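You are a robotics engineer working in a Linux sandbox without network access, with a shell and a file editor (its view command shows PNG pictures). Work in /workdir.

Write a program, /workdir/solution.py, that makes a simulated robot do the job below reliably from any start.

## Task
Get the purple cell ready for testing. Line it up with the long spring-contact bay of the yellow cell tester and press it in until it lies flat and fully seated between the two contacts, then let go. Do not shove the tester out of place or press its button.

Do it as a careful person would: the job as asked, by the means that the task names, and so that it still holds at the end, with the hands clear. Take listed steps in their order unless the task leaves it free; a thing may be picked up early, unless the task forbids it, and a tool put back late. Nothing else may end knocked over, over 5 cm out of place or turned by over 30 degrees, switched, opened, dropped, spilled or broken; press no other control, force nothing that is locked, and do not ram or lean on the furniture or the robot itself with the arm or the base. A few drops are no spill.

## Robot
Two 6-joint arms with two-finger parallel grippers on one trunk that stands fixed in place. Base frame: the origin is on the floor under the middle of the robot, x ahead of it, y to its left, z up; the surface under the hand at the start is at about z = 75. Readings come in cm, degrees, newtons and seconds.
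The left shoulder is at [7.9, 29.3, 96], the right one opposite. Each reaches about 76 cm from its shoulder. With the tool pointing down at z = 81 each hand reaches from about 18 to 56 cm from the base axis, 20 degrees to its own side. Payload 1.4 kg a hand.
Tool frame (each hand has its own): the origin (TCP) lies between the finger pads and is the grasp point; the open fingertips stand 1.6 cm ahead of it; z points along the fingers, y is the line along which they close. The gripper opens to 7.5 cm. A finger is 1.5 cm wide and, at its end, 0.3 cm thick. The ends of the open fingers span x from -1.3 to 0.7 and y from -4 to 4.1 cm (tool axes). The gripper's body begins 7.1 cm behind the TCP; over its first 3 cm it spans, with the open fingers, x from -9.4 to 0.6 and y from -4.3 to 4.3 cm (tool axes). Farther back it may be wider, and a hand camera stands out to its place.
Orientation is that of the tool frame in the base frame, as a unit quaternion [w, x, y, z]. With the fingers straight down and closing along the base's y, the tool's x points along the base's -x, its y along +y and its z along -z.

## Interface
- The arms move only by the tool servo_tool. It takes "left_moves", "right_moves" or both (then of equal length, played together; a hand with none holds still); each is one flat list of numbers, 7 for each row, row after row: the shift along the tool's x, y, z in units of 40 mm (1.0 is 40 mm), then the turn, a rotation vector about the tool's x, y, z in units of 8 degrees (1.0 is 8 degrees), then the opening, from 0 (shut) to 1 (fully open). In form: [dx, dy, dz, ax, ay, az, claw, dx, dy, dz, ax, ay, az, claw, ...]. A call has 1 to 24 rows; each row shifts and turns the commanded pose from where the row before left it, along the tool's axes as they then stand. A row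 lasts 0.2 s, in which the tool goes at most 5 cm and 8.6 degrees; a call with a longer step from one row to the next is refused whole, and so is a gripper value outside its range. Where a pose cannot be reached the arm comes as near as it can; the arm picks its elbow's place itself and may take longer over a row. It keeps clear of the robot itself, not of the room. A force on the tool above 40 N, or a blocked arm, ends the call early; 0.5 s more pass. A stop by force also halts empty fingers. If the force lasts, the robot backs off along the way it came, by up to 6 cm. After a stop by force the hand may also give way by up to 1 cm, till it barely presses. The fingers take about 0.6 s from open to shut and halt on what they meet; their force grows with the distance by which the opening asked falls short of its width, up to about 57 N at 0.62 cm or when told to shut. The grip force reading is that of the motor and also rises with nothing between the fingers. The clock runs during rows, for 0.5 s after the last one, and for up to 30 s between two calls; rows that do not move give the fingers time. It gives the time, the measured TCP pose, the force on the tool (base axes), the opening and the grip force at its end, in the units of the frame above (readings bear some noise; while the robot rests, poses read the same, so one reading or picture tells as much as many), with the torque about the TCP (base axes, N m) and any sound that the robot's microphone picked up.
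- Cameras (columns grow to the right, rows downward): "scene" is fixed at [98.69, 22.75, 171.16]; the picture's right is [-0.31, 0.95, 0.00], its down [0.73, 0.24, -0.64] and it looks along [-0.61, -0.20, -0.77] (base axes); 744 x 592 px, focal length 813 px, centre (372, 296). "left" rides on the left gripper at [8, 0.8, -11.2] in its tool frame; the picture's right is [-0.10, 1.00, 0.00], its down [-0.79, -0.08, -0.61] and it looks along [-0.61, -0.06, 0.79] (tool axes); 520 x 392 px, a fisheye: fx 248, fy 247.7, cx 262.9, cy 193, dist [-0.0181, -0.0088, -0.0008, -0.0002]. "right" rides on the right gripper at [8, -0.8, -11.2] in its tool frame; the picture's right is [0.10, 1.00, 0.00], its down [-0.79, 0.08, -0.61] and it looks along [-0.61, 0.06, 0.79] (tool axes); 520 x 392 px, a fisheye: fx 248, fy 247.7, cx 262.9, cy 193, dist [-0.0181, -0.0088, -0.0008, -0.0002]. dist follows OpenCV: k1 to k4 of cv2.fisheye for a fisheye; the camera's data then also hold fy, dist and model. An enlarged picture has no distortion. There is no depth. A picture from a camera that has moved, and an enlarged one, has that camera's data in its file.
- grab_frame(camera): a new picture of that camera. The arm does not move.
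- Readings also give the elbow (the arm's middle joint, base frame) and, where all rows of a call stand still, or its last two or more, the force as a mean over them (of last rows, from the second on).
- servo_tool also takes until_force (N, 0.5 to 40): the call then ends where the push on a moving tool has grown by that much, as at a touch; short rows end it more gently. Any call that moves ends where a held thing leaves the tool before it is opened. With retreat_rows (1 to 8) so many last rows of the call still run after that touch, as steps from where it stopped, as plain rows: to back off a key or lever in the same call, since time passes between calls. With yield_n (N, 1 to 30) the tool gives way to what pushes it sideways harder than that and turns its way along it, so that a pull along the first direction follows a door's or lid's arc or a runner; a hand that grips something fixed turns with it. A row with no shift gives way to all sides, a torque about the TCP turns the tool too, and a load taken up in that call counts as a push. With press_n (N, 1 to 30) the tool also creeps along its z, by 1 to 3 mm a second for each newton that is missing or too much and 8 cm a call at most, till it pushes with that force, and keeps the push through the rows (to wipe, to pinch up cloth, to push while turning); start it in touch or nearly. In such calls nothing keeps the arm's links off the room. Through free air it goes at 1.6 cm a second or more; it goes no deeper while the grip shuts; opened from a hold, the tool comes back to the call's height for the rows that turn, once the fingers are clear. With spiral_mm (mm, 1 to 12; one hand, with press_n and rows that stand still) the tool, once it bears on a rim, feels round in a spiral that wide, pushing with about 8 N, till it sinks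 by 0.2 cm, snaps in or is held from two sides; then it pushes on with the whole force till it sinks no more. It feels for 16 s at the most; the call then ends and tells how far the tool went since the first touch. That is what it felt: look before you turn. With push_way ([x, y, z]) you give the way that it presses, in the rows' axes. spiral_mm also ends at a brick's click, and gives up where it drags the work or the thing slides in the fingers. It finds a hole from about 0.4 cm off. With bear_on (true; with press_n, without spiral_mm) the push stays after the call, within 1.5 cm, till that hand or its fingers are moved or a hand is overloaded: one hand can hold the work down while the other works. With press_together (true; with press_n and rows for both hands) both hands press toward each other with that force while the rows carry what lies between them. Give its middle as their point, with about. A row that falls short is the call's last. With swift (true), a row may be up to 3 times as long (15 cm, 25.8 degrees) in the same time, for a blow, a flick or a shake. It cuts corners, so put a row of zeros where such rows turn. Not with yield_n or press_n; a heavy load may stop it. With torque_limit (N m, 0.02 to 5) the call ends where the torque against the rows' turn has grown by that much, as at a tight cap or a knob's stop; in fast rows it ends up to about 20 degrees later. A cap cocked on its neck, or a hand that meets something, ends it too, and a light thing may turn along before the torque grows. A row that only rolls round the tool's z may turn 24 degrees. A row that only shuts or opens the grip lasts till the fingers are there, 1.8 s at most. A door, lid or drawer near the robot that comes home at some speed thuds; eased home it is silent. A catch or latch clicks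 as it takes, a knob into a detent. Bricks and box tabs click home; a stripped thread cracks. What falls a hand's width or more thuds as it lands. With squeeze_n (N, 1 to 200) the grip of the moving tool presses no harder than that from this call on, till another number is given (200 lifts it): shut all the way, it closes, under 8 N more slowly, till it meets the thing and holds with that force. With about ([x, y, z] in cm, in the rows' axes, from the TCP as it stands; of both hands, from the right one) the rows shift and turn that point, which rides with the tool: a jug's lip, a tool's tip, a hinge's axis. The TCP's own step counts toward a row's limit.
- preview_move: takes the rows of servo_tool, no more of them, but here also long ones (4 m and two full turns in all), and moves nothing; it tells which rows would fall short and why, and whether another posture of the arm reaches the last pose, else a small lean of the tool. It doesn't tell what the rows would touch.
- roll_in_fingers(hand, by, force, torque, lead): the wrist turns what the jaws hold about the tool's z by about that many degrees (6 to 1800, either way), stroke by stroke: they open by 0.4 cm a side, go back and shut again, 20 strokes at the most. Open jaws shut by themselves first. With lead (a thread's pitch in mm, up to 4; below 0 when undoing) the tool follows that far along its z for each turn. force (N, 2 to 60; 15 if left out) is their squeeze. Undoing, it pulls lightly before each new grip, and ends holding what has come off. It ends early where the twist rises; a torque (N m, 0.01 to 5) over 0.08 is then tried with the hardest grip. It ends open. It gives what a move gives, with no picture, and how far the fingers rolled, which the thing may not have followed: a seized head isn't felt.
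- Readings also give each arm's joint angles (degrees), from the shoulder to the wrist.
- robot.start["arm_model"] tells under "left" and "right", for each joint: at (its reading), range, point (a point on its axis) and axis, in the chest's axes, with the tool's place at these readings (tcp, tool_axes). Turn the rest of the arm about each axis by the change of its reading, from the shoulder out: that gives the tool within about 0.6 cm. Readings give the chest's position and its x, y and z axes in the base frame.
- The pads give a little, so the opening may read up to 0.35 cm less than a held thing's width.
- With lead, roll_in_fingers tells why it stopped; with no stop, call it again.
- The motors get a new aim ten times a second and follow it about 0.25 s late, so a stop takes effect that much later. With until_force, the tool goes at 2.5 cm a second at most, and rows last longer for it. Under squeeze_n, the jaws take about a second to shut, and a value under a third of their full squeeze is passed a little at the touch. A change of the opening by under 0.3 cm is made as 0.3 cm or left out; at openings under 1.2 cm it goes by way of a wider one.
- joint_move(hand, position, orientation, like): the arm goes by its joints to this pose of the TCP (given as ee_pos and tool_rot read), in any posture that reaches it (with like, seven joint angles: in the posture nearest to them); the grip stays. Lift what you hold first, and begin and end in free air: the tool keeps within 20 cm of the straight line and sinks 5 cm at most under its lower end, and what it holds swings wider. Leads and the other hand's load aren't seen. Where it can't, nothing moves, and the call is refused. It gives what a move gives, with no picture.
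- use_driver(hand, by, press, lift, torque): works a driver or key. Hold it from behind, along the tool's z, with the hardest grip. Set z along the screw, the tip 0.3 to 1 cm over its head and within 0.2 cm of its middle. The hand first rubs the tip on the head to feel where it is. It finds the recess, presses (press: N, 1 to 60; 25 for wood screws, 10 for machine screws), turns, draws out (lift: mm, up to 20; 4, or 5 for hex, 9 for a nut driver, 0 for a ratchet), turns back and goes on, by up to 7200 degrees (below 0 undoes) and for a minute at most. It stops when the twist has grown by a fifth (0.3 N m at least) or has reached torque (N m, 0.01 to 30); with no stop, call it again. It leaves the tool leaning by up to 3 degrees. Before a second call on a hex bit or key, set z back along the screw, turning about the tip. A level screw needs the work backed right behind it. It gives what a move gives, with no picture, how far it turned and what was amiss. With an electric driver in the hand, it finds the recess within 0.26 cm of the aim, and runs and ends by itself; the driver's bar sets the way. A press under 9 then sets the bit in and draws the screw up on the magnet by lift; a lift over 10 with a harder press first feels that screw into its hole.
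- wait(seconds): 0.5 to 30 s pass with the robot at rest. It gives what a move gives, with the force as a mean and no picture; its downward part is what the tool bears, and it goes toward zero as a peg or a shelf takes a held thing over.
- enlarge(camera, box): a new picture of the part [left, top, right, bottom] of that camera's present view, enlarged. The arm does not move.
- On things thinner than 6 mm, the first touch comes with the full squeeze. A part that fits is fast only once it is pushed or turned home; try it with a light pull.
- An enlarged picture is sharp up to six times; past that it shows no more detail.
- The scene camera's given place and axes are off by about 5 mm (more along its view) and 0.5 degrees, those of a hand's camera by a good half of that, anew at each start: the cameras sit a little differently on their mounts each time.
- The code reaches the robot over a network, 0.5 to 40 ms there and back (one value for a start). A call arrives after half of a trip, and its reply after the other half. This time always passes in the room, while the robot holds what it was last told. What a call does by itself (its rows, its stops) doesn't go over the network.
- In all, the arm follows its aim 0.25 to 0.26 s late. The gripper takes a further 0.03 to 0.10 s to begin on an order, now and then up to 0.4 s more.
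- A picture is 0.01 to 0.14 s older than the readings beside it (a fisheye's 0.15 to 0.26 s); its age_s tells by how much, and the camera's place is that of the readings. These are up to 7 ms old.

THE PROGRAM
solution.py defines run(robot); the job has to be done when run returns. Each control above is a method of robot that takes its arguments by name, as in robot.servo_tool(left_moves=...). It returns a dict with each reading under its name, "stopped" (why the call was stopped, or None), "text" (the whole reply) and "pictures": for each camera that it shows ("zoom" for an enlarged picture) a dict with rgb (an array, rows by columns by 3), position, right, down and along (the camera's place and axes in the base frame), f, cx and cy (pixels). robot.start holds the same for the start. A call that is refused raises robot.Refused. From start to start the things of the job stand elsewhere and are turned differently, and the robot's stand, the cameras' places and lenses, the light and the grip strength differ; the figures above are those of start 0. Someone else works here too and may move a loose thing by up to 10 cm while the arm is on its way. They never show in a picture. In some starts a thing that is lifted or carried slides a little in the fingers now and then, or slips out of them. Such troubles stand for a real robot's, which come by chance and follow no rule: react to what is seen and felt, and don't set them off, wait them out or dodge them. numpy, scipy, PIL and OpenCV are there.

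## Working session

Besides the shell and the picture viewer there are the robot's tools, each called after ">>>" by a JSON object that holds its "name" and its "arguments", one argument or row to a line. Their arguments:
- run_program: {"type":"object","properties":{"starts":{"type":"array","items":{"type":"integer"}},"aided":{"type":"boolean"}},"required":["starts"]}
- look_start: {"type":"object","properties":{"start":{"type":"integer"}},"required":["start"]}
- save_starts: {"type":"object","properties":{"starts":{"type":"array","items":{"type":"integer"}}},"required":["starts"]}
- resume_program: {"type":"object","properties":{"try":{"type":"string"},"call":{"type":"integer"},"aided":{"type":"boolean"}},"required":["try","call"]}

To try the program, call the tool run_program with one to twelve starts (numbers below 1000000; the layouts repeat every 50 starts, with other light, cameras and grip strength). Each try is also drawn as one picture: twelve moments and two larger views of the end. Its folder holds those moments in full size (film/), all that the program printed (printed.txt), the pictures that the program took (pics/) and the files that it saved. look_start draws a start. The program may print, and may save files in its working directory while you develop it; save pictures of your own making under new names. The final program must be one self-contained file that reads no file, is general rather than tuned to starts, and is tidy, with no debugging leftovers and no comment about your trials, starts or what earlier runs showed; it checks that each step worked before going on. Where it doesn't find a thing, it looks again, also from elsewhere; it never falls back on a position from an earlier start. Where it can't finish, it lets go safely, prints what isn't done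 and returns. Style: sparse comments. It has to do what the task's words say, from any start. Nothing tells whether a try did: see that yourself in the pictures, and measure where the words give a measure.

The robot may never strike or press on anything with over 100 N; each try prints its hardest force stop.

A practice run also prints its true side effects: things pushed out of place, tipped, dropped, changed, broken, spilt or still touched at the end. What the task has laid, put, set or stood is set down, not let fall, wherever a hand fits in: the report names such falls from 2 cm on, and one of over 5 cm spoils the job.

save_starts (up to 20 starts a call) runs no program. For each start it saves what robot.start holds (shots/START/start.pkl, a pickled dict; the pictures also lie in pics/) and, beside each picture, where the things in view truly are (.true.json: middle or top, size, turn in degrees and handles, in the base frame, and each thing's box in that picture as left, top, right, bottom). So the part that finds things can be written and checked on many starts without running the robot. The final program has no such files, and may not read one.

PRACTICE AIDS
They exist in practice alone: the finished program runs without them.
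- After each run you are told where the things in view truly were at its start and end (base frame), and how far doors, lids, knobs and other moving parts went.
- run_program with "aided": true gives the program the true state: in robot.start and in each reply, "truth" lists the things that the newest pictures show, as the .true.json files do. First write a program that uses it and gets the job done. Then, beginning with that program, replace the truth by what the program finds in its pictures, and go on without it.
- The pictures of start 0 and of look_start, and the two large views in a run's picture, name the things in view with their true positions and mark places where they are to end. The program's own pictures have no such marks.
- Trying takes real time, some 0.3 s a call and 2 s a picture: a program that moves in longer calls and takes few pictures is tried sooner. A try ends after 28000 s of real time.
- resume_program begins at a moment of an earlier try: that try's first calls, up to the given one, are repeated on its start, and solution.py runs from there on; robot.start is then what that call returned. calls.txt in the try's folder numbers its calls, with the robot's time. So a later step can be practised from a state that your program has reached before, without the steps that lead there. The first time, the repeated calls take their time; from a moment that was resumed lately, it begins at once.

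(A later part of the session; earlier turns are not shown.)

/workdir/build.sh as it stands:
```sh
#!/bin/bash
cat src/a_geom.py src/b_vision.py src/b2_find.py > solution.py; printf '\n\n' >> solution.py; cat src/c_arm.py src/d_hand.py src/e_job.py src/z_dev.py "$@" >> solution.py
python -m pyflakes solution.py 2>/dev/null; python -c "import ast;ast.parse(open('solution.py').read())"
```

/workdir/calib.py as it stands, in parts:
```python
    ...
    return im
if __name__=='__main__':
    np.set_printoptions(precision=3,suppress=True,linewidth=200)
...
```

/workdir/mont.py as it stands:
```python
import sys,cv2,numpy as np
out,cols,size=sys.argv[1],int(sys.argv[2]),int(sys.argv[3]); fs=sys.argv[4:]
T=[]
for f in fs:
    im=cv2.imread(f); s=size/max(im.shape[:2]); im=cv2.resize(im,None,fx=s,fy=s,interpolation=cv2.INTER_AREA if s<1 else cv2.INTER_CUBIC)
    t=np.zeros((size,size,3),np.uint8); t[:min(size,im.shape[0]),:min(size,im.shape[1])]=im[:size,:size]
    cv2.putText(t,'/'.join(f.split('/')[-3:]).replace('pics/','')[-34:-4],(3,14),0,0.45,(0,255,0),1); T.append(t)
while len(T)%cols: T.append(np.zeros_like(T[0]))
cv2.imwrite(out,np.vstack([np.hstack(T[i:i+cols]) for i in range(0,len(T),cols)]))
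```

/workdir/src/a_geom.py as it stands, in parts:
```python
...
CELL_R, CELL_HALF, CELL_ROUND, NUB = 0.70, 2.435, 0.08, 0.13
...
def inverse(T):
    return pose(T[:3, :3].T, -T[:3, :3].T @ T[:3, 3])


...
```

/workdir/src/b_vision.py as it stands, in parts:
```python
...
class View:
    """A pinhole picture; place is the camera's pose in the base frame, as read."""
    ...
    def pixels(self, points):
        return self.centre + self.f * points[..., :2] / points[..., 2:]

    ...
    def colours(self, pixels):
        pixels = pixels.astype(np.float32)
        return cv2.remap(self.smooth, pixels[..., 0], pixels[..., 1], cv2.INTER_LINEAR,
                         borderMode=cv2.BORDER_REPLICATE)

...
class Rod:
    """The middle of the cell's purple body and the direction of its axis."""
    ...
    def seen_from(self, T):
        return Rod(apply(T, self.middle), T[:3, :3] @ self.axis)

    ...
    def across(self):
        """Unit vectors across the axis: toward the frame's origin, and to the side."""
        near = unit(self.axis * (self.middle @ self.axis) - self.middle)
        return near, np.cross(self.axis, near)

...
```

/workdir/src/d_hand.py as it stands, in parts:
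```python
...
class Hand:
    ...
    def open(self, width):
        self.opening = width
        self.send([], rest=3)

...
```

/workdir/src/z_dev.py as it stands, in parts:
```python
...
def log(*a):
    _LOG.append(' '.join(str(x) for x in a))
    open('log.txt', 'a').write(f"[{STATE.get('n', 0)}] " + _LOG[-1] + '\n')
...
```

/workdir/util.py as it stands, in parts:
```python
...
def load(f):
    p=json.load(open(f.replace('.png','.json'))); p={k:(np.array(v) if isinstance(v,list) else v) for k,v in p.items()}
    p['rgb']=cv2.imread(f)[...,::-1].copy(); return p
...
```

```bash
cd /workdir; for s in 3 23; do echo == $s; grep -v '^ \|^Trace\|^$' runs/014_start$s/log.txt | cut -c1-170; tail -4 runs/014_start$s/calls.txt | cut -c1-400; done; for s in 8 10 4; do echo == $s; grep -v 'tester n\|held' runs/014_start$s/log.txt | sed 's/ yaw.*//' | cut -c1-150; done
```

```text
== 3
[2]   tester n 663
[3]   loose share 0.84
[3] survey [48.95  1.1  75.  ] [0.71 0.7  0.  ] [34.01 -9.86 75.7 ] [-0.68 -0.73 -0.  ]
[3] plan left 1 0 0 0
[6]   loose share 0.89
[6] cell [34.09 -9.99 75.41] [-0.64 -0.77  0.01]
[8]   loose share 0.96
[8] cell [ 34.07 -10.16  75.45] [-0.64 -0.77  0.01]
[11]   down [ 0.06 -0.08  0.34] [ 0.03  0.97 -0.09 -0.26 -0.21 -0.18] 1.7
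[12]   down [ 0.06 -0.09  0.32] [-0.01  1.42 -0.04 -0.45 -0.26 -0.21] 2.9
[13]   down [ 0.11 -0.05  0.32] [ 0.09  1.56  0.63 -1.21 -0.14 -0.22] 3.9
[15] shut 1.3 [ 0.08 -0.01  0.36]
[16]   held [-0.44  0.16  1.4 ] [ 1.   -0.01 -0.  ] 0.58 1.3
[19]   held [-0.5   0.19  1.4 ] [ 1.   -0.   -0.01] 0.59 1.3
[19] insert 1 0 -0.3528612425996643
[22]   tester n 665
[22]   held [-0.5   0.19  1.4 ] [ 1.   -0.   -0.01] 0.0 1.3
[22] Traceback (most recent call last):
<run_path>.Trouble: the cell is not in the fingers
19 18.9 s enlarge
20 22.5 s servo_tool
21 25.4 s servo_tool
22 25.4 s enlarge
== 23
[2]   tester n 673
[3]   loose share 0.87
[3] survey [60.12  4.19 75.  ] [ 0.71  0.7  -0.  ] [ 44.58 -13.47  75.7 ] [-0.58 -0.82 -0.  ]
[3] plan left 1 16 0 -20
[6]   loose share 0.94
[6] cell [ 43.66 -14.63  76.32] [-0.56 -0.83  0.02]
[8]   loose share 0.78
[8] cell [ 43.5  -14.56  76.29] [-0.55 -0.83  0.02]
[11]   down [-0.12  0.05  0.21] [ 0.04  0.87  0.04  0.01 -0.37  0.11] 2.5
[12]   down [-0.12  0.06  0.12] [ 0.03  1.13  0.31 -0.83 -0.25  0.09] 2.8
[13]   down [-0.1   0.06  0.07] [ 0.02  0.96  1.61 -2.53 -0.18  0.12] 3.9
[15]   down [-0.1   0.05 -0.04] [-0.08  1.74  0.71 -2.29 -0.22  0.04] 4.7
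[16]   down [-0.    0.1  -0.09] [ 0.05  2.04  0.96 -3.02 -0.04  0.15] 5.9
[18] shut 1.29 [-0.03  0.06  0.06]
[19]   held [-0.41 -0.08  1.11] [1. 0. 0.] 0.62 1.29
[22]   held [-0.43 -0.12  1.11] [1. 0. 0.] 0.62 1.29
[22] insert 1 -20 0.05953675089005307
[25]   tester n 669
[25]   held [-0.43 -0.12  1.11] [1. 0. 0.] 0.0 1.27
[25] Traceback (most recent call last):
<run_path>.Trouble: the cell is not in the fingers
22 21.7 s enlarge
23 24.3 s servo_tool
24 27.6 s servo_tool
25 27.6 s enlarge
== 8
[3]   loose share 1.0
[3] survey [55.62  0.38 75.  ] [ 0.7   0.71 -0.  ] [41.39 -9.67 75.7 ] [0.47 0.88 0.  ]
[3] plan left -1 4 0 20
[6]   loose share 0.91
[6] cell [ 41.3  -10.78  76.87] [ 0.49  0.87 -0.06]
[8]   loose share 1.0
[8] cell [ 41.29 -10.69  76.8 ] [ 0.49  0.87 -0.05]
[12]   down [-0.02  0.06  0.3 ] [-0.02  0.86 -0.45  0.21  0.05 -0.33] 0.7
[13]   down [-0.14  0.14 -0.21] [-0.02  0.79 -0.52 -0.13  0.04 -0.31] -0.2
[14]   down [ 0.14 -0.07 -0.54] [ 0.02  0.05  1.13 -1.1   0.13 -0.1 ] 0.2
[15]   down [ 0.13 -0.14 -0.67] [ 0.11  1.16  0.5  -0.38  0.13 -0.05] 3.2
[16]   down [ 0.09 -0.11 -0.72] [ 0.15  1.41  0.74 -0.55 -0.02 -0.2 ] 4.3
[17]   down [ 0.05 -0.2  -0.72] [ 0.01  1.65  1.16 -0.81 -0.3  -0.22] 5.0
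[19] shut 1.3 [ 0.09 -0.25 -0.51]
[23] insert -1 20 0.48427790103596496
[25] at [0.05 0.31 5.49] [-0.    1.5  -2.03] lead [-0.17  0.19  0.81 -1.21 -0.35 -0.48] 0.02 TRUE [0.07 0.35 5.5 ]
[27] at [-0.17 -0.09  4.34] [0.   0.49 0.07] lead [-0.27  0.04  0.96 -0.95 -0.33 -0.2 ] 1.1 TRUE [-0.21 -0.07  4.4 ]
[29] at [0.06 0.04 3.44] [-0.    0.04 -0.03] lead [-0.23  0.86 -0.03 -0.19 -0.48 -0.36] 1.2 TRUE [0.07 0.07 3.5 ]
[29]    line [0.06 0.04]
[30]    line [-0.09  0.01]
[31]    line [0.03 0.07]
[32] at [0.18 0.11 3.1 ] [0.   0.18 0.13] lead [-0.03  0.39  0.38 -0.41 -0.05 -0.16] 0.4 TRUE [0.14 0.14 3.1 ]
[34] at [0.07 0.05 3.  ] [0.   0.44 0.14] lead [ 0.04  0.93  0.2  -0.49 -0.37  0.01] 1.9 TRUE [0.07 0.07 3.  ]
[36] at [0.07 0.05 3.  ] [0.   0.51 0.14] lead [ 0.    1.29  0.3  -0.96 -0.68  0.02] 3.1 TRUE [0.07 0.07 3.  ]
[38] at [0.05 0.   2.9 ] [-0.    2.67 -0.72] lead [ 0.03  1.06  1.26 -1.95 -0.58  0.05] 3.3 TRUE [0.07 0.07 2.9 ]
[38] blocked 0.052461936435522605 2.904591158374643
[41] at [-0.04  0.25  3.16] [-0.    3.08 -0.81] lead [ 0.   -1.26 -0.61  0.12 -0.13 -0.1 ] -2.7 TRUE [0.   0.28 3.2 ]
[43] at [-0.32 -0.27  4.08] [-0.    0.74 -0.26] lead [-0.18 -0.85 -0.46  0.06 -0.47 -0.21] -1.6 TRUE [-0.28 -0.28  4.1 ]
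[45] at [ 0.15 -0.2   4.03] [ 0.    0.63 -0.18] lead [-0.09  0.71  0.05 -0.03 -0.6  -0.16] 1.8 TRUE [ 0.21 -0.21  4.  ]
[47] at [-0.01  0.09  3.33] [-0.   -0.27  0.17] lead [-0.18  0.53  0.06 -0.16 -0.84 -0.09] 1.5 TRUE [-0.    0.14  3.3 ]
[49] at [-0.16  0.16  2.96] [ 0.   -1.38  0.41] lead [-0.05  0.77  0.15 -0.89 -0.56  0.05] 2.2 TRUE [-0.14  0.14  3.  ]
[51] at [ 0.06 -0.32  2.92] [ 0.   -1.09  0.6 ] lead [ 0.02  0.93  0.34 -0.45  0.26 -0.02] 2.0 TRUE [ 0.07 -0.35  2.9 ]
[51] blocked 0.06291468298608521 2.9237038351405573
[54] at [ 0.01 -0.09  2.97] [ 0.   -1.22  0.15] lead [-0.01 -1.41  0.22 -0.31 -0.02  0.07] -2.8 TRUE [ 0.   -0.14  3.  ]
[56] at [ 0.02 -0.01  2.42] [ 0.   -1.92  0.53] lead [-0.07  0.66 -0.67  0.82 -0.34 -0.05] 0.8 TRUE [0.  0.  2.4]
[62] in bay [-0.04 -0.    2.43] [ 1.   -0.   -0.04] 0.59 TRUE [ 0.07 -0.07  2.4 ]
[65] astride [0.07 0.27 0.35] 0.99 TRUE [ 0.07 -0.07  2.4 ]
[66] touch [ 0.08  0.05 -0.04] [-0.01  0.49  1.22 -1.46 -0.15  0.09] 1.2  TRUE [-0.07 -0.07  2.2 ]
[67] pushed [ 0.16  0.28 -0.96] [-0.04  2.99  5.3   3.41  4.9  -1.47] 12.53 snap 0.91 TRUE [0.  0.  1.9]
[69] eased [ 0.05  0.1  -0.46] TRUE [0.  0.  1.9]
[73] in bay [-0.01 -0.02  1.86] [ 1.   -0.02 -0.01] 0.78 TRUE [0.  0.  1.9]
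== 10
[3]   loose share 0.86
[3] survey [46.3   5.18 75.  ] [ 0.71  0.7  -0.  ] [37.4  -1.65 75.7 ] [ 0.56 -0.83  0.  ]
[3] plan left -1 0 0 0
[6]   loose share 0.71
[6] cell [36.29 -3.83 76.16] [ 0.51 -0.86  0.07]
[8]   loose share 1.0
[8] cell [36.32 -3.73 76.24] [ 0.51 -0.86  0.04]
[16]   down [-0.06 -0.03  0.35] [ 0.08  0.68  0.26 -0.51 -0.13  0.1 ] 2.0
[17]   down [ 0.03 -0.07 -0.03] [ 0.01  0.73  0.22 -0.36 -0.32  0.02] 1.8
[18]   down [-0.06  0.02 -0.36] [-0.    0.77  0.29 -0.62 -0.27 -0.15] 2.0
[19]   down [-0.03  0.05 -0.38] [ 0.02  1.26  0.24 -1.08 -0.23 -0.13] 3.4
[20]   down [-0.06 -0.   -0.41] [-0.02  1.68  0.3  -1.57 -0.2  -0.17] 4.6
[22] shut 1.29 [-0.07  0.01 -0.35]
[26] insert -1 0 0.4457803864324514
[28] at [1.6  0.16 4.45] [-0.   -4.08 -1.98] lead [-0.21 -0.64  0.73 -0.64  0.03  0.51] -0.52 TRUE [1.56 0.14 4.4 ]
[30] at [0.63 0.26 3.97] [ 0.    0.89 -0.82] lead [ 0.23 -0.81 -0.28  0.45  0.5   0.24] -1.6 TRUE [0.57 0.28 4.  ]
[32] at [-0.    0.22  4.08] [-0.    0.24 -0.31] lead [ 0.15 -0.93  0.03 -0.35 -0.5  -0.11] -1.5 TRUE [-0.07  0.21  4.1 ]
[34] at [-0.01 -0.01  3.72] [-0.    0.99 -0.18] lead [ 0.1   0.86 -0.13 -0.32 -0.46 -0.31] 0.5 TRUE [-0.14 -0.    3.9 ]
[36] at [-0.08 -0.19  3.28] [ 0.   -1.01 -0.39] lead [ 0.05  0.89 -0.26  0.25 -0.42 -0.24] 0.9 TRUE [-0.07 -0.21  3.2 ]
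[36]    line [-0.08 -0.19]
[37]    line [-0.04  0.22]
[38]    line [-0.01  0.05]
[39] at [0.07 0.02 2.79] [-0.    0.73  0.  ] lead [ 0.06  0.37 -0.08 -0.2  -0.07 -0.1 ] 0.8 TRUE [0.  0.  2.9]
[41] at [0.11 0.03 2.41] [ 0.    0.72 -0.33] lead [-0.02  0.5   0.08 -0.33 -0.42 -0.11] 1.1 TRUE [0.07 0.07 2.5 ]
[47] in bay [-0.03  0.02  2.53] [ 1.    0.   -0.01] 0.89 TRUE [0.07 0.07 2.5 ]
[50] astride [-0.01  0.09  0.18] 0.96 TRUE [0.07 0.07 2.5 ]
[51] touch [-0.05  0.06 -0.26] [ 0.06  0.49  0.28 -0.53  0.   -0.04] 0.4  TRUE [0.  0.  2.3]
[52] pushed [ 0.01  0.05 -1.05] [-0.02  3.44  1.98 -0.63  1.7  -0.08] 10.76 snap 0.89 TRUE [0.  0.  1.9]
[54] eased [ 0.03  0.01 -0.72] TRUE [0.  0.  1.9]
[58] in bay [-0.02  0.01  1.87] [ 1.    0.   -0.01] 0.83 TRUE [0.  0.  1.9]
== 4
[3]   loose share 0.88
[3] survey [52.    4.37 75.  ] [ 0.71  0.71 -0.  ] [40.48 -5.23 75.7 ] [ 0.55 -0.84  0.  ]
[3] plan left -1 0 -4 8
[6]   loose share 1.0
[6] cell [40.77 -6.15 75.66] [ 0.55 -0.83  0.05]
[8]   loose share 0.99
[8] cell [40.64 -6.04 75.88] [ 0.55 -0.84  0.02]
[16]   down [0.07 0.05 0.12] [-0.03  0.64  0.1  -0.4   0.44 -0.05] 1.1
[17]   down [ 0.15 -0.11  0.  ] [ 0.02  1.1  -0.14 -0.08 -0.16 -0.04] 2.1
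[18]   down [ 0.17 -0.07 -0.03] [-0.13  1.3   0.36 -0.38 -0.91 -0.32] 2.5
[19]   down [ 0.15 -0.07 -0.09] [-0.22  1.39  1.   -0.81 -1.32 -0.19] 4.8
[21] shut 1.29 [ 0.2  -0.15  0.03]
[25] insert -1 8 -3.505921327871724
[27] at [-0.47  0.75  3.99] [0.   0.36 0.87] lead [-0.24 -0.88 -0.03  0.06  0.12  0.17] -0.98 TRUE [-0.49  0.78  4.  ]
[29] at [0.11 0.04 3.93] [-0.    2.01 -0.2 ] lead [-0.26  0.2   0.53 -0.57 -0.4   0.27] 0.1 TRUE [-0.    0.14  3.9 ]
[31] at [-0.11  0.11  3.37] [ 0.  -1.1 -0.3] lead [-0.28  0.56  0.2  -0.37 -0.34  0.02] 0.9 TRUE [-0.14  0.14  3.4 ]
[31]    line [-0.11  0.11]
[32]    line [-0.13  0.05]
[33]    line [-0.01 -0.12]
[34] at [ 0.15 -0.02  3.02] [ 0.   -0.24 -0.47] lead [-0.09  0.19  0.26 -0.09  0.07  0.02] 0.5 TRUE [ 0.07 -0.07  3.1 ]
[36] at [ 0.17 -0.03  2.99] [-0.   -0.11 -0.5 ] lead [-0.02  0.9   0.38 -0.36 -0.5  -0.  ] 1.6 TRUE [ 0.07 -0.07  3.1 ]
[36] blocked 0.16519590951750246 2.9890048869369537
[39] at [0.04 0.17 3.1 ] [ 0.   -1.32 -0.21] lead [ 0.02 -1.41  0.1  -0.12 -0.04  0.03] -1.0 TRUE [-0.    0.14  3.1 ]
[41] at [ 0.06 -0.02  2.83] [-0.   -0.56 -0.43] lead [ 0.01  0.65  0.11 -0.15 -0.26  0.05] 0.6 TRUE [0.  0.  2.9]
[43] at [ 0.01 -0.01  2.52] [ 0.   -2.46 -0.07] lead [-0.04  0.32  0.62 -0.47 -0.38  0.02] 0.8 TRUE [0.  0.  2.5]
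[49] in bay [-0.02 -0.03  2.46] [ 1.    0.   -0.02] 0.83 TRUE [0.  0.  2.5]
[52] astride [0.1  0.08 0.62] 1.02 TRUE [0.  0.  2.5]
[53] touch [ 0.09 -0.08 -0.05] [ 0.24  0.97  0.13 -0.1   0.29  0.32] 2.0  TRUE [0.  0.  2.5]
[54] pushed [ 0.05  0.28 -1.06] [ 0.17  3.55  3.34  1.71  2.82 -0.37] 10.9 snap 0.76 TRUE [0.  0.  1.9]
[56] eased [ 0.08  0.11 -0.67] TRUE [0.  0.  1.9]
[60] in bay [-0.07  0.03  1.96] [ 1.    0.   -0.02] 0.82 TRUE [0.  0.  1.9]
```

```bash
cd /workdir && cp solution.py /tmp/keep.py && cat > solution.py <<'EOF'
def run(robot):
    o=robot.start
    print({k:v for k,v in o.items() if k not in ('pictures','truth','text')}.keys()); print(o['stopped']); print(o['text'][:700])
EOF
```

```text
(no output)
```

>>> {"name": "resume_program", "arguments": {
  "try": "014_start3",
  "call": 20,
  "aided": true
}}

```text
start 3: the program ran to its end; ended at 22 s after 0 calls; force stops 0; side effects: cell purple is still touched; picture: runs/015_start3/film.png
truly, at the start (base frame, cm): lithium cell middle [34.0, -10.4, 75.7], turned -132.0 degrees; tester bay top [48.9, 0.6, 76.2], turned 45.0 degrees; left pad reverse key middle [42.6, -24.1, 77.5], slid to -0.0 (shut 0.0, open 0.2); left pad inner key middle [42.7, -26.0, 77.5], slid to -0.0 (shut 0.0, open 0.2); right pad reverse key middle [38.4, -29.2, 77.5], slid to -0.0 (shut 0.0, open 0.2); remote control lid middle [41.0, -26.9, 77.0], turned to -0.0 degrees (shut 0.0, open 125.0); left pad outer key middle [44.6, -23.9, 77.5], slid to -0.0 (shut 0.0, open 0.2); lithium cell middle [39.4, -25.7, 75.9], turned -129.0 degrees; right pad inner key middle [40.2, -29.2, 77.5], slid to -0.0 (shut 0.0, open 0.2); left pad forward key middle [44.6, -25.8, 77.5], slid to -0.0 (shut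 0.0, open 0.2); right pad outer key middle [38.6, -31.1, 77.5], slid to -0.0 (shut 0.0, open 0.2); remote control middle [41.1, -27.1, 76.0], turned -129.0 degrees; right pad forward key middle [40.5, -31.0, 77.5], slid to -0.0 (shut 0.0, open 0.2); near small motor middle [39.9, -35.2, 75.8], turned 53.0 degrees; test button middle [48.5, 3.8, 76.5], slid to -0.0 (shut 0.0, open 0.2); cell tester middle [47.0, 2.5, 76.2], turned 45.0 degrees
truly, at the end (base frame, cm): lithium cell middle [40.1, -6.0, 80.3], turned 153.0 degrees; tester bay top [48.9, 0.6, 76.2], turned 45.0 degrees; cell tester middle [47.0, 2.5, 76.2], turned 45.0 degrees; test button middle [48.5, 3.8, 76.5], slid to -0.0 (shut 0.0, open 0.2); left pad reverse key middle [42.6, -24.1, 77.5], slid to -0.0 (shut 0.0, open 0.2); left pad outer key middle [44.6, -23.9, 77.5], slid to -0.0 (shut 0.0, open 0.2); craft stick middle [58.3, -11.0, 75.1], turned -132.0 degrees; lithium cell middle [39.4, -25.7, 75.9], turned -129.0 degrees; left pad inner key middle [42.7, -26.0, 77.5], slid to -0.0 (shut 0.0, open 0.2); left pad forward key middle [44.6, -25.8, 77.5], slid to -0.0 (shut 0.0, open 0.2); remote control lid middle [41.0, -26.9, 77.0], turned to -0.0 degrees (shut 0.0, open 125.0); remote control middle [41.1, -27.1, 76.0], turned -129.0 degrees; craft stick middle [60.7, -9.5, 75.1], turned -125.0 degrees; right pad inner key middle [40.2, -29.2, 77.5], slid to -0.0 (shut 0.0, open 0.2); right pad reverse key middle [38.4, -29.2, 77.5], slid to -0.0 (shut 0.0, open 0.2); craft stick middle [63.1, -8.1, 75.1], turned -132.0 degrees
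truly, parts that move: left pad reverse key slides from 0 (shut) to 2 (open) mm: -0 at the start, -0 to -0 on the way, -0 at the end; left pad inner key slides from 0 (shut) to 2 (open) mm: -0 at the start, -0 to -0 on the way, -0 at the end; right pad reverse key slides from 0 (shut) to 2 (open) mm: -0 at the start, -0 to -0 on the way, -0 at the end; remote control lid turns from 0 (shut) to 125 (open) degrees: -0 at the start, -0 to -0 on the way, -0 at the end; left pad outer key slides from 0 (shut) to 2 (open) mm: -0 at the start, -0 to -0 on the way, -0 at the end; right pad inner key slides from 0 (shut) to 2 (open) mm: -0 at the start, -0 to -0 on the way, -0 at the end; left pad forward key slides from 0 (shut) to 2 (open) mm: -0 at the start, -0 to -0 on the way, -0 at the end; right pad outer key slides from 0 (shut) to 2 (open) mm: -0 at the start, -0 to -0 on the way, -0 at the end
dict_keys(['stopped', 't', 'left_ee_pos', 'left_tool_rot', 'left_ft_force', 'left_torque', 'left_opening', 'left_grip_force', 'left_joint angles', 'left_elbow', 'left hand out of reach, approached as far as the arm can', 'right_ee_pos', 'right_tool_rot', 'right_ft_force', 'right_torque', 'right_opening', 'right_grip_force', 'right_joint angles', 'right_elbow', "left joints allow a turn about the tool's z of", 'chest position', 'chest axes', 'arm_model'])
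None
t: 22.5
left_ee_pos: [39.88, -5.48, 81.44]
left_tool_rot: [0.007, 0.223, 0.975, -0.01]
left_ft_force: [-2.7, 1.4, -0.3]
left_torque: [-0.03, 0.0, 0.0]
left_opening: 1.3
left_grip_force: 25.5
left_joint angles: [44.5, 77.0, 0.0, 18.6, 83.2, 89.5, 18.7]
left_elbow: [25.82, 10.61, 101.9]
left hand out of reach, approached as far as the arm can: row 15 (row 15: joint 4 at its end (1 is at the shoulder); short by 0.5 cm and 5.0 degrees)
right_ee_pos: [25.22, -34.52, 97.98]
right_tool_rot: [0.001, 0.001, 1.0, -0.003]
right_ft_force: [1.7, 0.3, 1.4]
right_torque: [-0.02, -0.02, -0.04]
right_opening: 7.51
right_grip_force: 0.0
right_joint angles: [-10.7, -7.0, 0.0, 111.2, 75.7, 90.2, -10.5]
right_el
```

```bash
cd /workdir && cp /tmp/keep.py solution.py; python mont.py pics/m.png 3 480 runs/014_start8/pics/06[28]_zoom.png runs/014_start8/pics/073_zoom.png runs/014_start4/pics/0{49,55,60}_zoom.png
```

```text
[ WARN:0@0.015] global loadsave.cpp:275 findDecoder imread_('runs/014_start8/pics/073_zoom.png'): can't open/read file: check file path/integrity
Traceback (most recent call last):
  File "/workdir/mont.py", line 5, in <module>
    im=cv2.imread(f); s=size/max(im.shape[:2]); im=cv2.resize(im,None,fx=s,fy=s,interpolation=cv2.INTER_AREA if s<1 else cv2.INTER_CUBIC)
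                                 ^^^^^^^^
AttributeError: 'NoneType' object has no attribute 'shape'
```

View /workdir/pics/m.png

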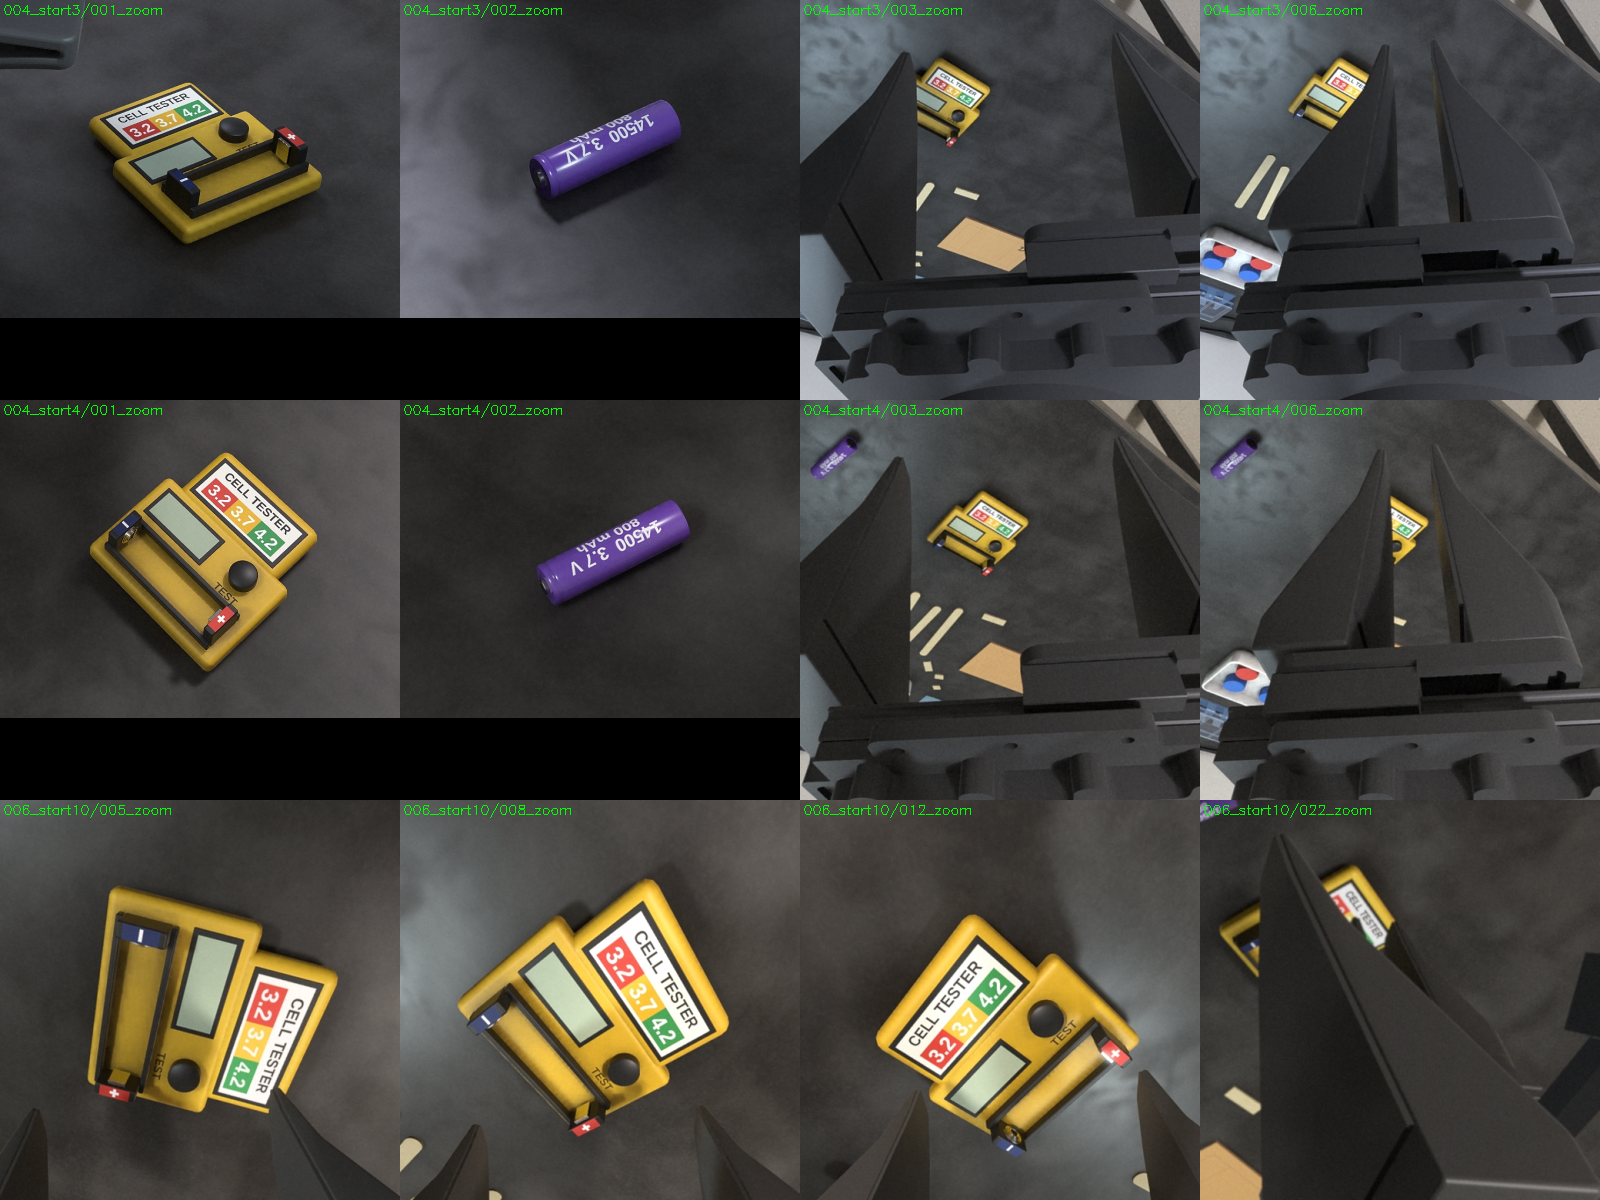

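```bash
cd /workdir && ls runs/014_start8/pics | grep png | tail -4; ls runs/014_start4/pics | grep png | tail -4;  python mont.py pics/m.png 3 480 $(ls runs/014_start8/pics/*.png | tail -3) $(ls runs/014_start4/pics/*.png | tail -3)
```

```text
064_zoom.png
071_zoom.png
079_zoom.png
085_zoom.png
049_zoom.png
057_zoom.png
064_zoom.png
070_zoom.png
```

View /workdir/pics/m.png

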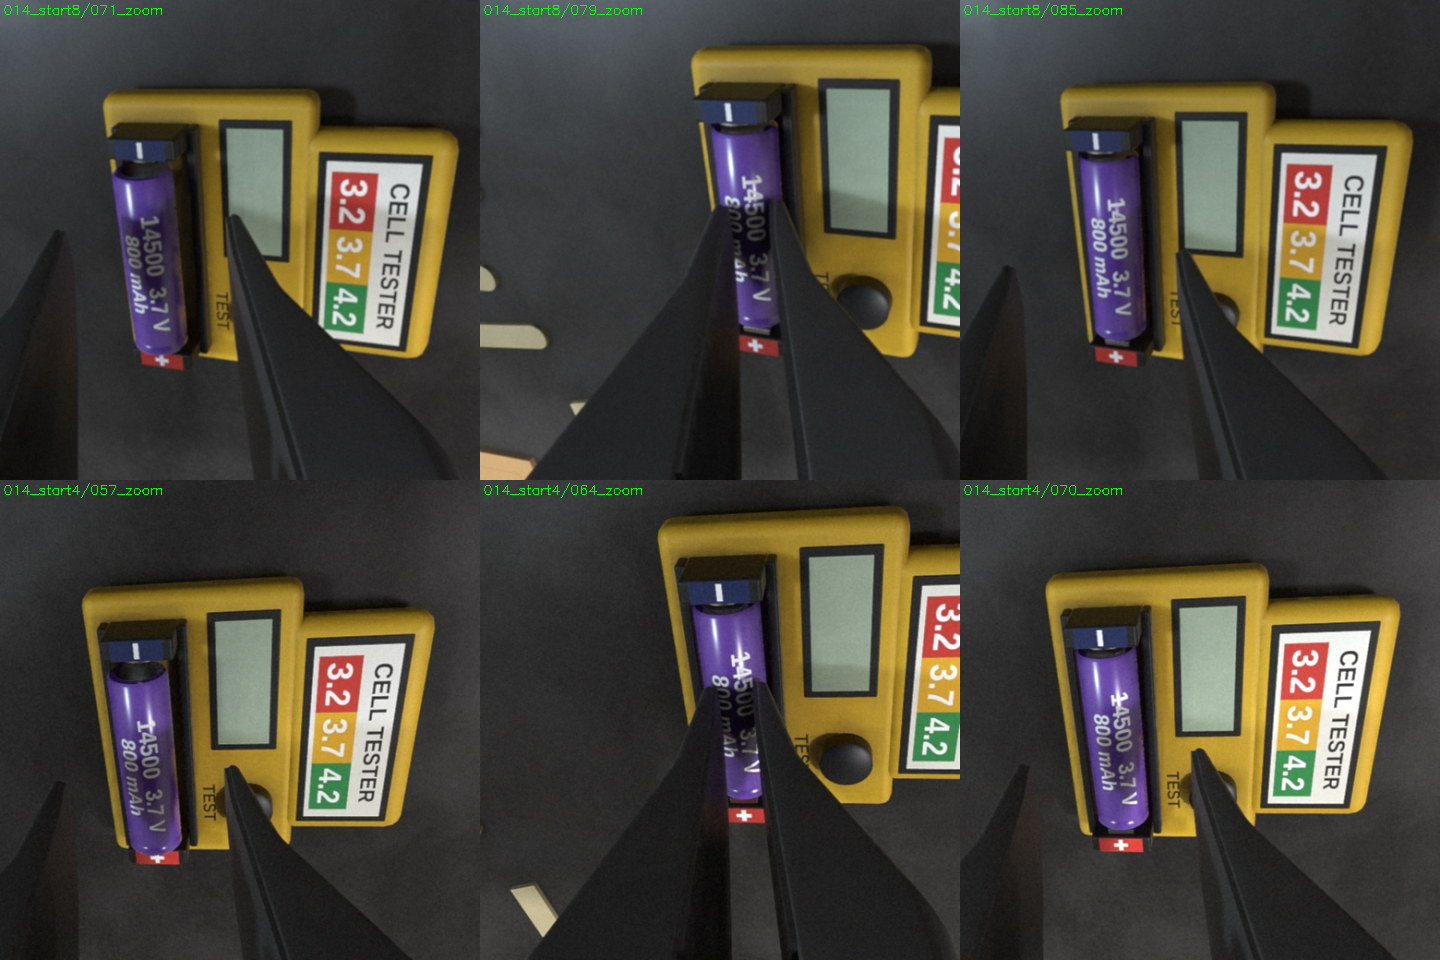

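```bash
cd /workdir && cat > t6.py <<'EOF'
import pickle,glob,sys
exec(open('src/a_geom.py').read()+open('src/b_vision.py').read())
def mk(d):
    v=View.__new__(View); v.rgb=d['rgb']; v.f=d['f']; v.centre=d['centre']; v.place=d['place']; v.smooth=cv2.GaussianBlur(v.rgb.astype(np.float32),(0,0),1.0); return v
def unwrap(view,rod,s,ang):
    rod=rod.seen_from(inverse(view.place)); near,side=rod.across()
    P=rod.middle+s[None,:,None]*rod.axis+CELL_R*(np.cos(ang)[:,None,None]*near+np.sin(ang)[:,None,None]*side)
    return view.colours(view.pixels(P))
if __name__=='__main__':
    T=[]
    for f in sorted(glob.glob('runs/01[34]*/pol_*.pkl')):
        d=pickle.load(open(f,'rb')); v=mk(d); rod=Rod(d['middle'],d['axis']*d['sign'])
        im=unwrap(v,rod,np.arange(-2.7,2.7,.0125),np.radians(np.linspace(-70,70,110)))
        im=np.clip(im*1.5,0,255).astype(np.uint8)[...,::-1].copy(); cv2.putText(im,f[9:],(2,10),0,.35,(0,255,0))
        for x in(-2.435,2.13,2.435): cv2.line(im,(int((x+2.7)/.0125),100),(int((x+2.7)/.0125),110),(0,255,255))
        T.append(im)
    while len(T)%3: T.append(0*T[0])
    cv2.imwrite('pics/m.png',np.vstack([np.hstack(T[i:i+3]) for i in range(0,len(T),3)]))
EOF
python t6.py
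```

```text
(no output)
```

View /workdir/pics/m.png

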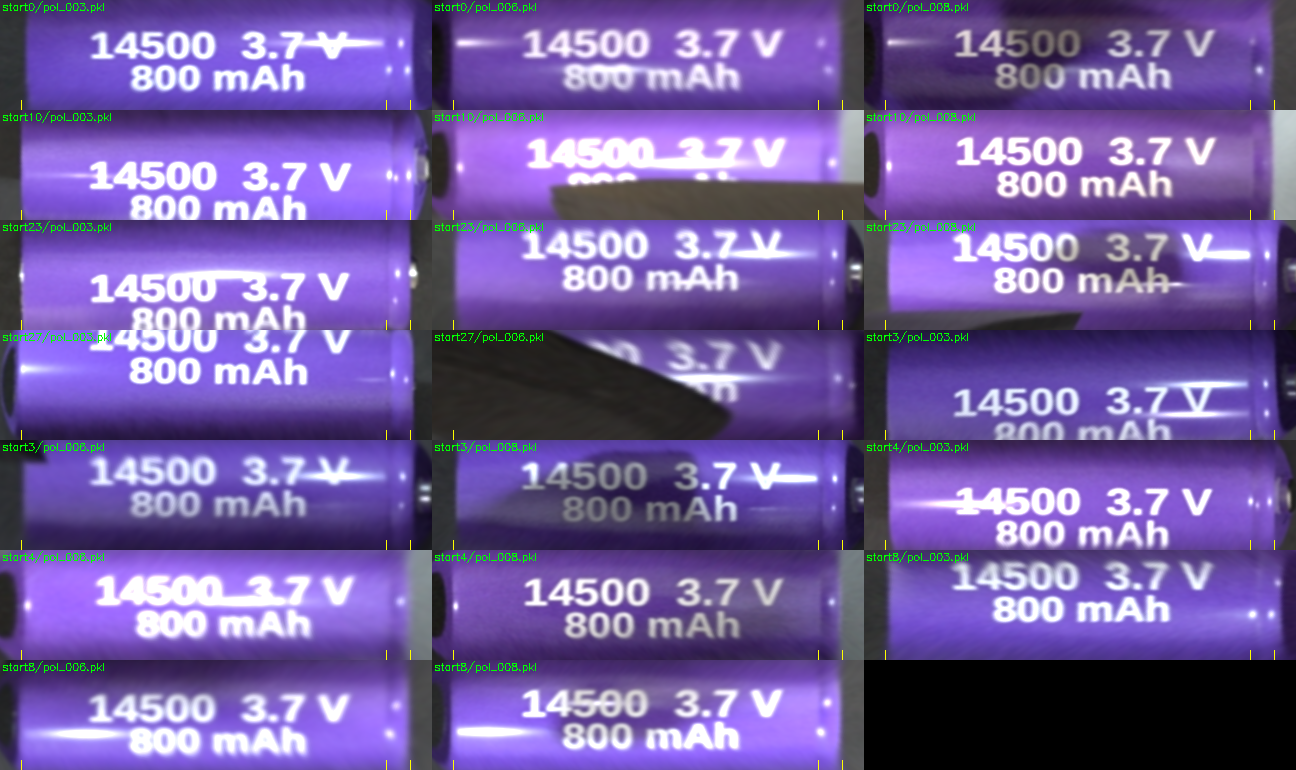

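```bash
cd /workdir && cat > t7.py <<'EOF'
from t6 import *
np.set_printoptions(precision=2,suppress=True,linewidth=200)
def cues(view,rod):
    along,round_=np.arange(-2.6,2.601,0.02),np.radians(np.arange(-60,61,3))
    skin=unwrap(view,rod,along,round_)
    light=np.log(skin.mean(-1)+5)
    ripple=gaussian_filter1d(light,1,axis=1)-gaussian_filter1d(light,3,axis=1)
    prof=np.median(np.abs(ripple),0); prof2=np.abs(np.median(ripple,0)); prof3=np.sqrt(np.mean(np.minimum(ripple**2,.05**2),0))
    out=[]
    for p in(prof,prof2,prof3):
        e=[p[(k*along>2.03)&(k*along<2.25)].mean() for k in(1,-1)]
        out.append(np.log((e[0]+.001)/(e[1]+.001)))
    pale=skin[...,1]/(skin[...,2]+10)
    ink=np.clip(pale-np.percentile(pale[:,np.abs(along)<2.2],30,axis=1,keepdims=True),0,.3)
    ink=np.clip(ink-cv2.morphologyEx(ink,cv2.MORPH_OPEN,np.ones((1,17))),0,1)[:,np.abs(along)<2.05]
    s=np.arange(-1.9,1.901,.02); words=np.zeros((33,len(s)),np.float32)
    for row,spans in((4,((-1.58,-.02),(.35,1.08),(1.27,1.65))),(18,((-1.1,-.22),(-.05,1.1)))):
        for a,b in spans: words[row:row+11,(s>a)&(s<b)]=1
    words-=words.mean()
    ink=np.pad(cv2.blur(ink,(9,3)),((20,20),(0,0))).astype(np.float32)
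    m=[cv2.matchTemplate(ink,w.copy(),cv2.TM_CCORR).max()/np.linalg.norm(words)/(np.linalg.norm(ink)+1) for w in(words,words[::-1,::-1])]
    return np.array(out+m+[m[0]-m[1]])
if __name__=='__main__':
  for f in sorted(sum([glob.glob(f'runs/{a}*/pol_*.pkl') for a in sys.argv[1:]],[])):
    d=pickle.load(open(f,'rb')); v=mk(d); rod=Rod(d['middle'],d['axis']*d['sign'])
    print(f[5:],cues(v,rod))
EOF
python t7.py 013 014
```

```text
013_start0/pol_003.pkl [0.74 0.72 1.18 0.5  0.32 0.17]
013_start0/pol_006.pkl [0.7  0.8  1.09 0.35 0.2  0.14]
013_start0/pol_008.pkl [0.91 1.31 0.97 0.51 0.29 0.21]
014_start10/pol_003.pkl [1.54 1.9  1.65 0.46 0.26 0.2 ]
014_start10/pol_006.pkl [1.03 1.29 1.02 0.38 0.21 0.17]
014_start10/pol_008.pkl [1.69 2.1  1.4  0.51 0.32 0.2 ]
014_start23/pol_003.pkl [1.25 1.84 1.39 0.43 0.22 0.22]
014_start23/pol_006.pkl [1.45 1.51 1.62 0.41 0.21 0.2 ]
014_start23/pol_008.pkl [1.74 2.03 1.83 0.49 0.29 0.2 ]
014_start27/pol_003.pkl [1.71 2.46 1.36 0.48 0.34 0.14]
014_start27/pol_006.pkl [0.55 1.45 0.44 0.26 0.24 0.03]
014_start3/pol_003.pkl [1.37 1.89 1.3  0.45 0.26 0.19]
014_start3/pol_006.pkl [1.17 1.41 0.05 0.42 0.25 0.17]
014_start3/pol_008.pkl [1.55 1.87 1.51 0.49 0.32 0.17]
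014_start4/pol_003.pkl [1.09 1.3  1.23 0.48 0.31 0.17]
014_start4/pol_006.pkl [1.16 1.9  0.94 0.35 0.2  0.15]
014_start4/pol_008.pkl [1.59 2.27 1.33 0.5  0.3  0.2 ]
014_start8/pol_003.pkl [0.57 0.29 0.85 0.4  0.2  0.2 ]
014_start8/pol_006.pkl [1.46 1.52 1.56 0.39 0.19 0.2 ]
014_start8/pol_008.pkl [1.59 1.54 1.58 0.46 0.24 0.22]
```

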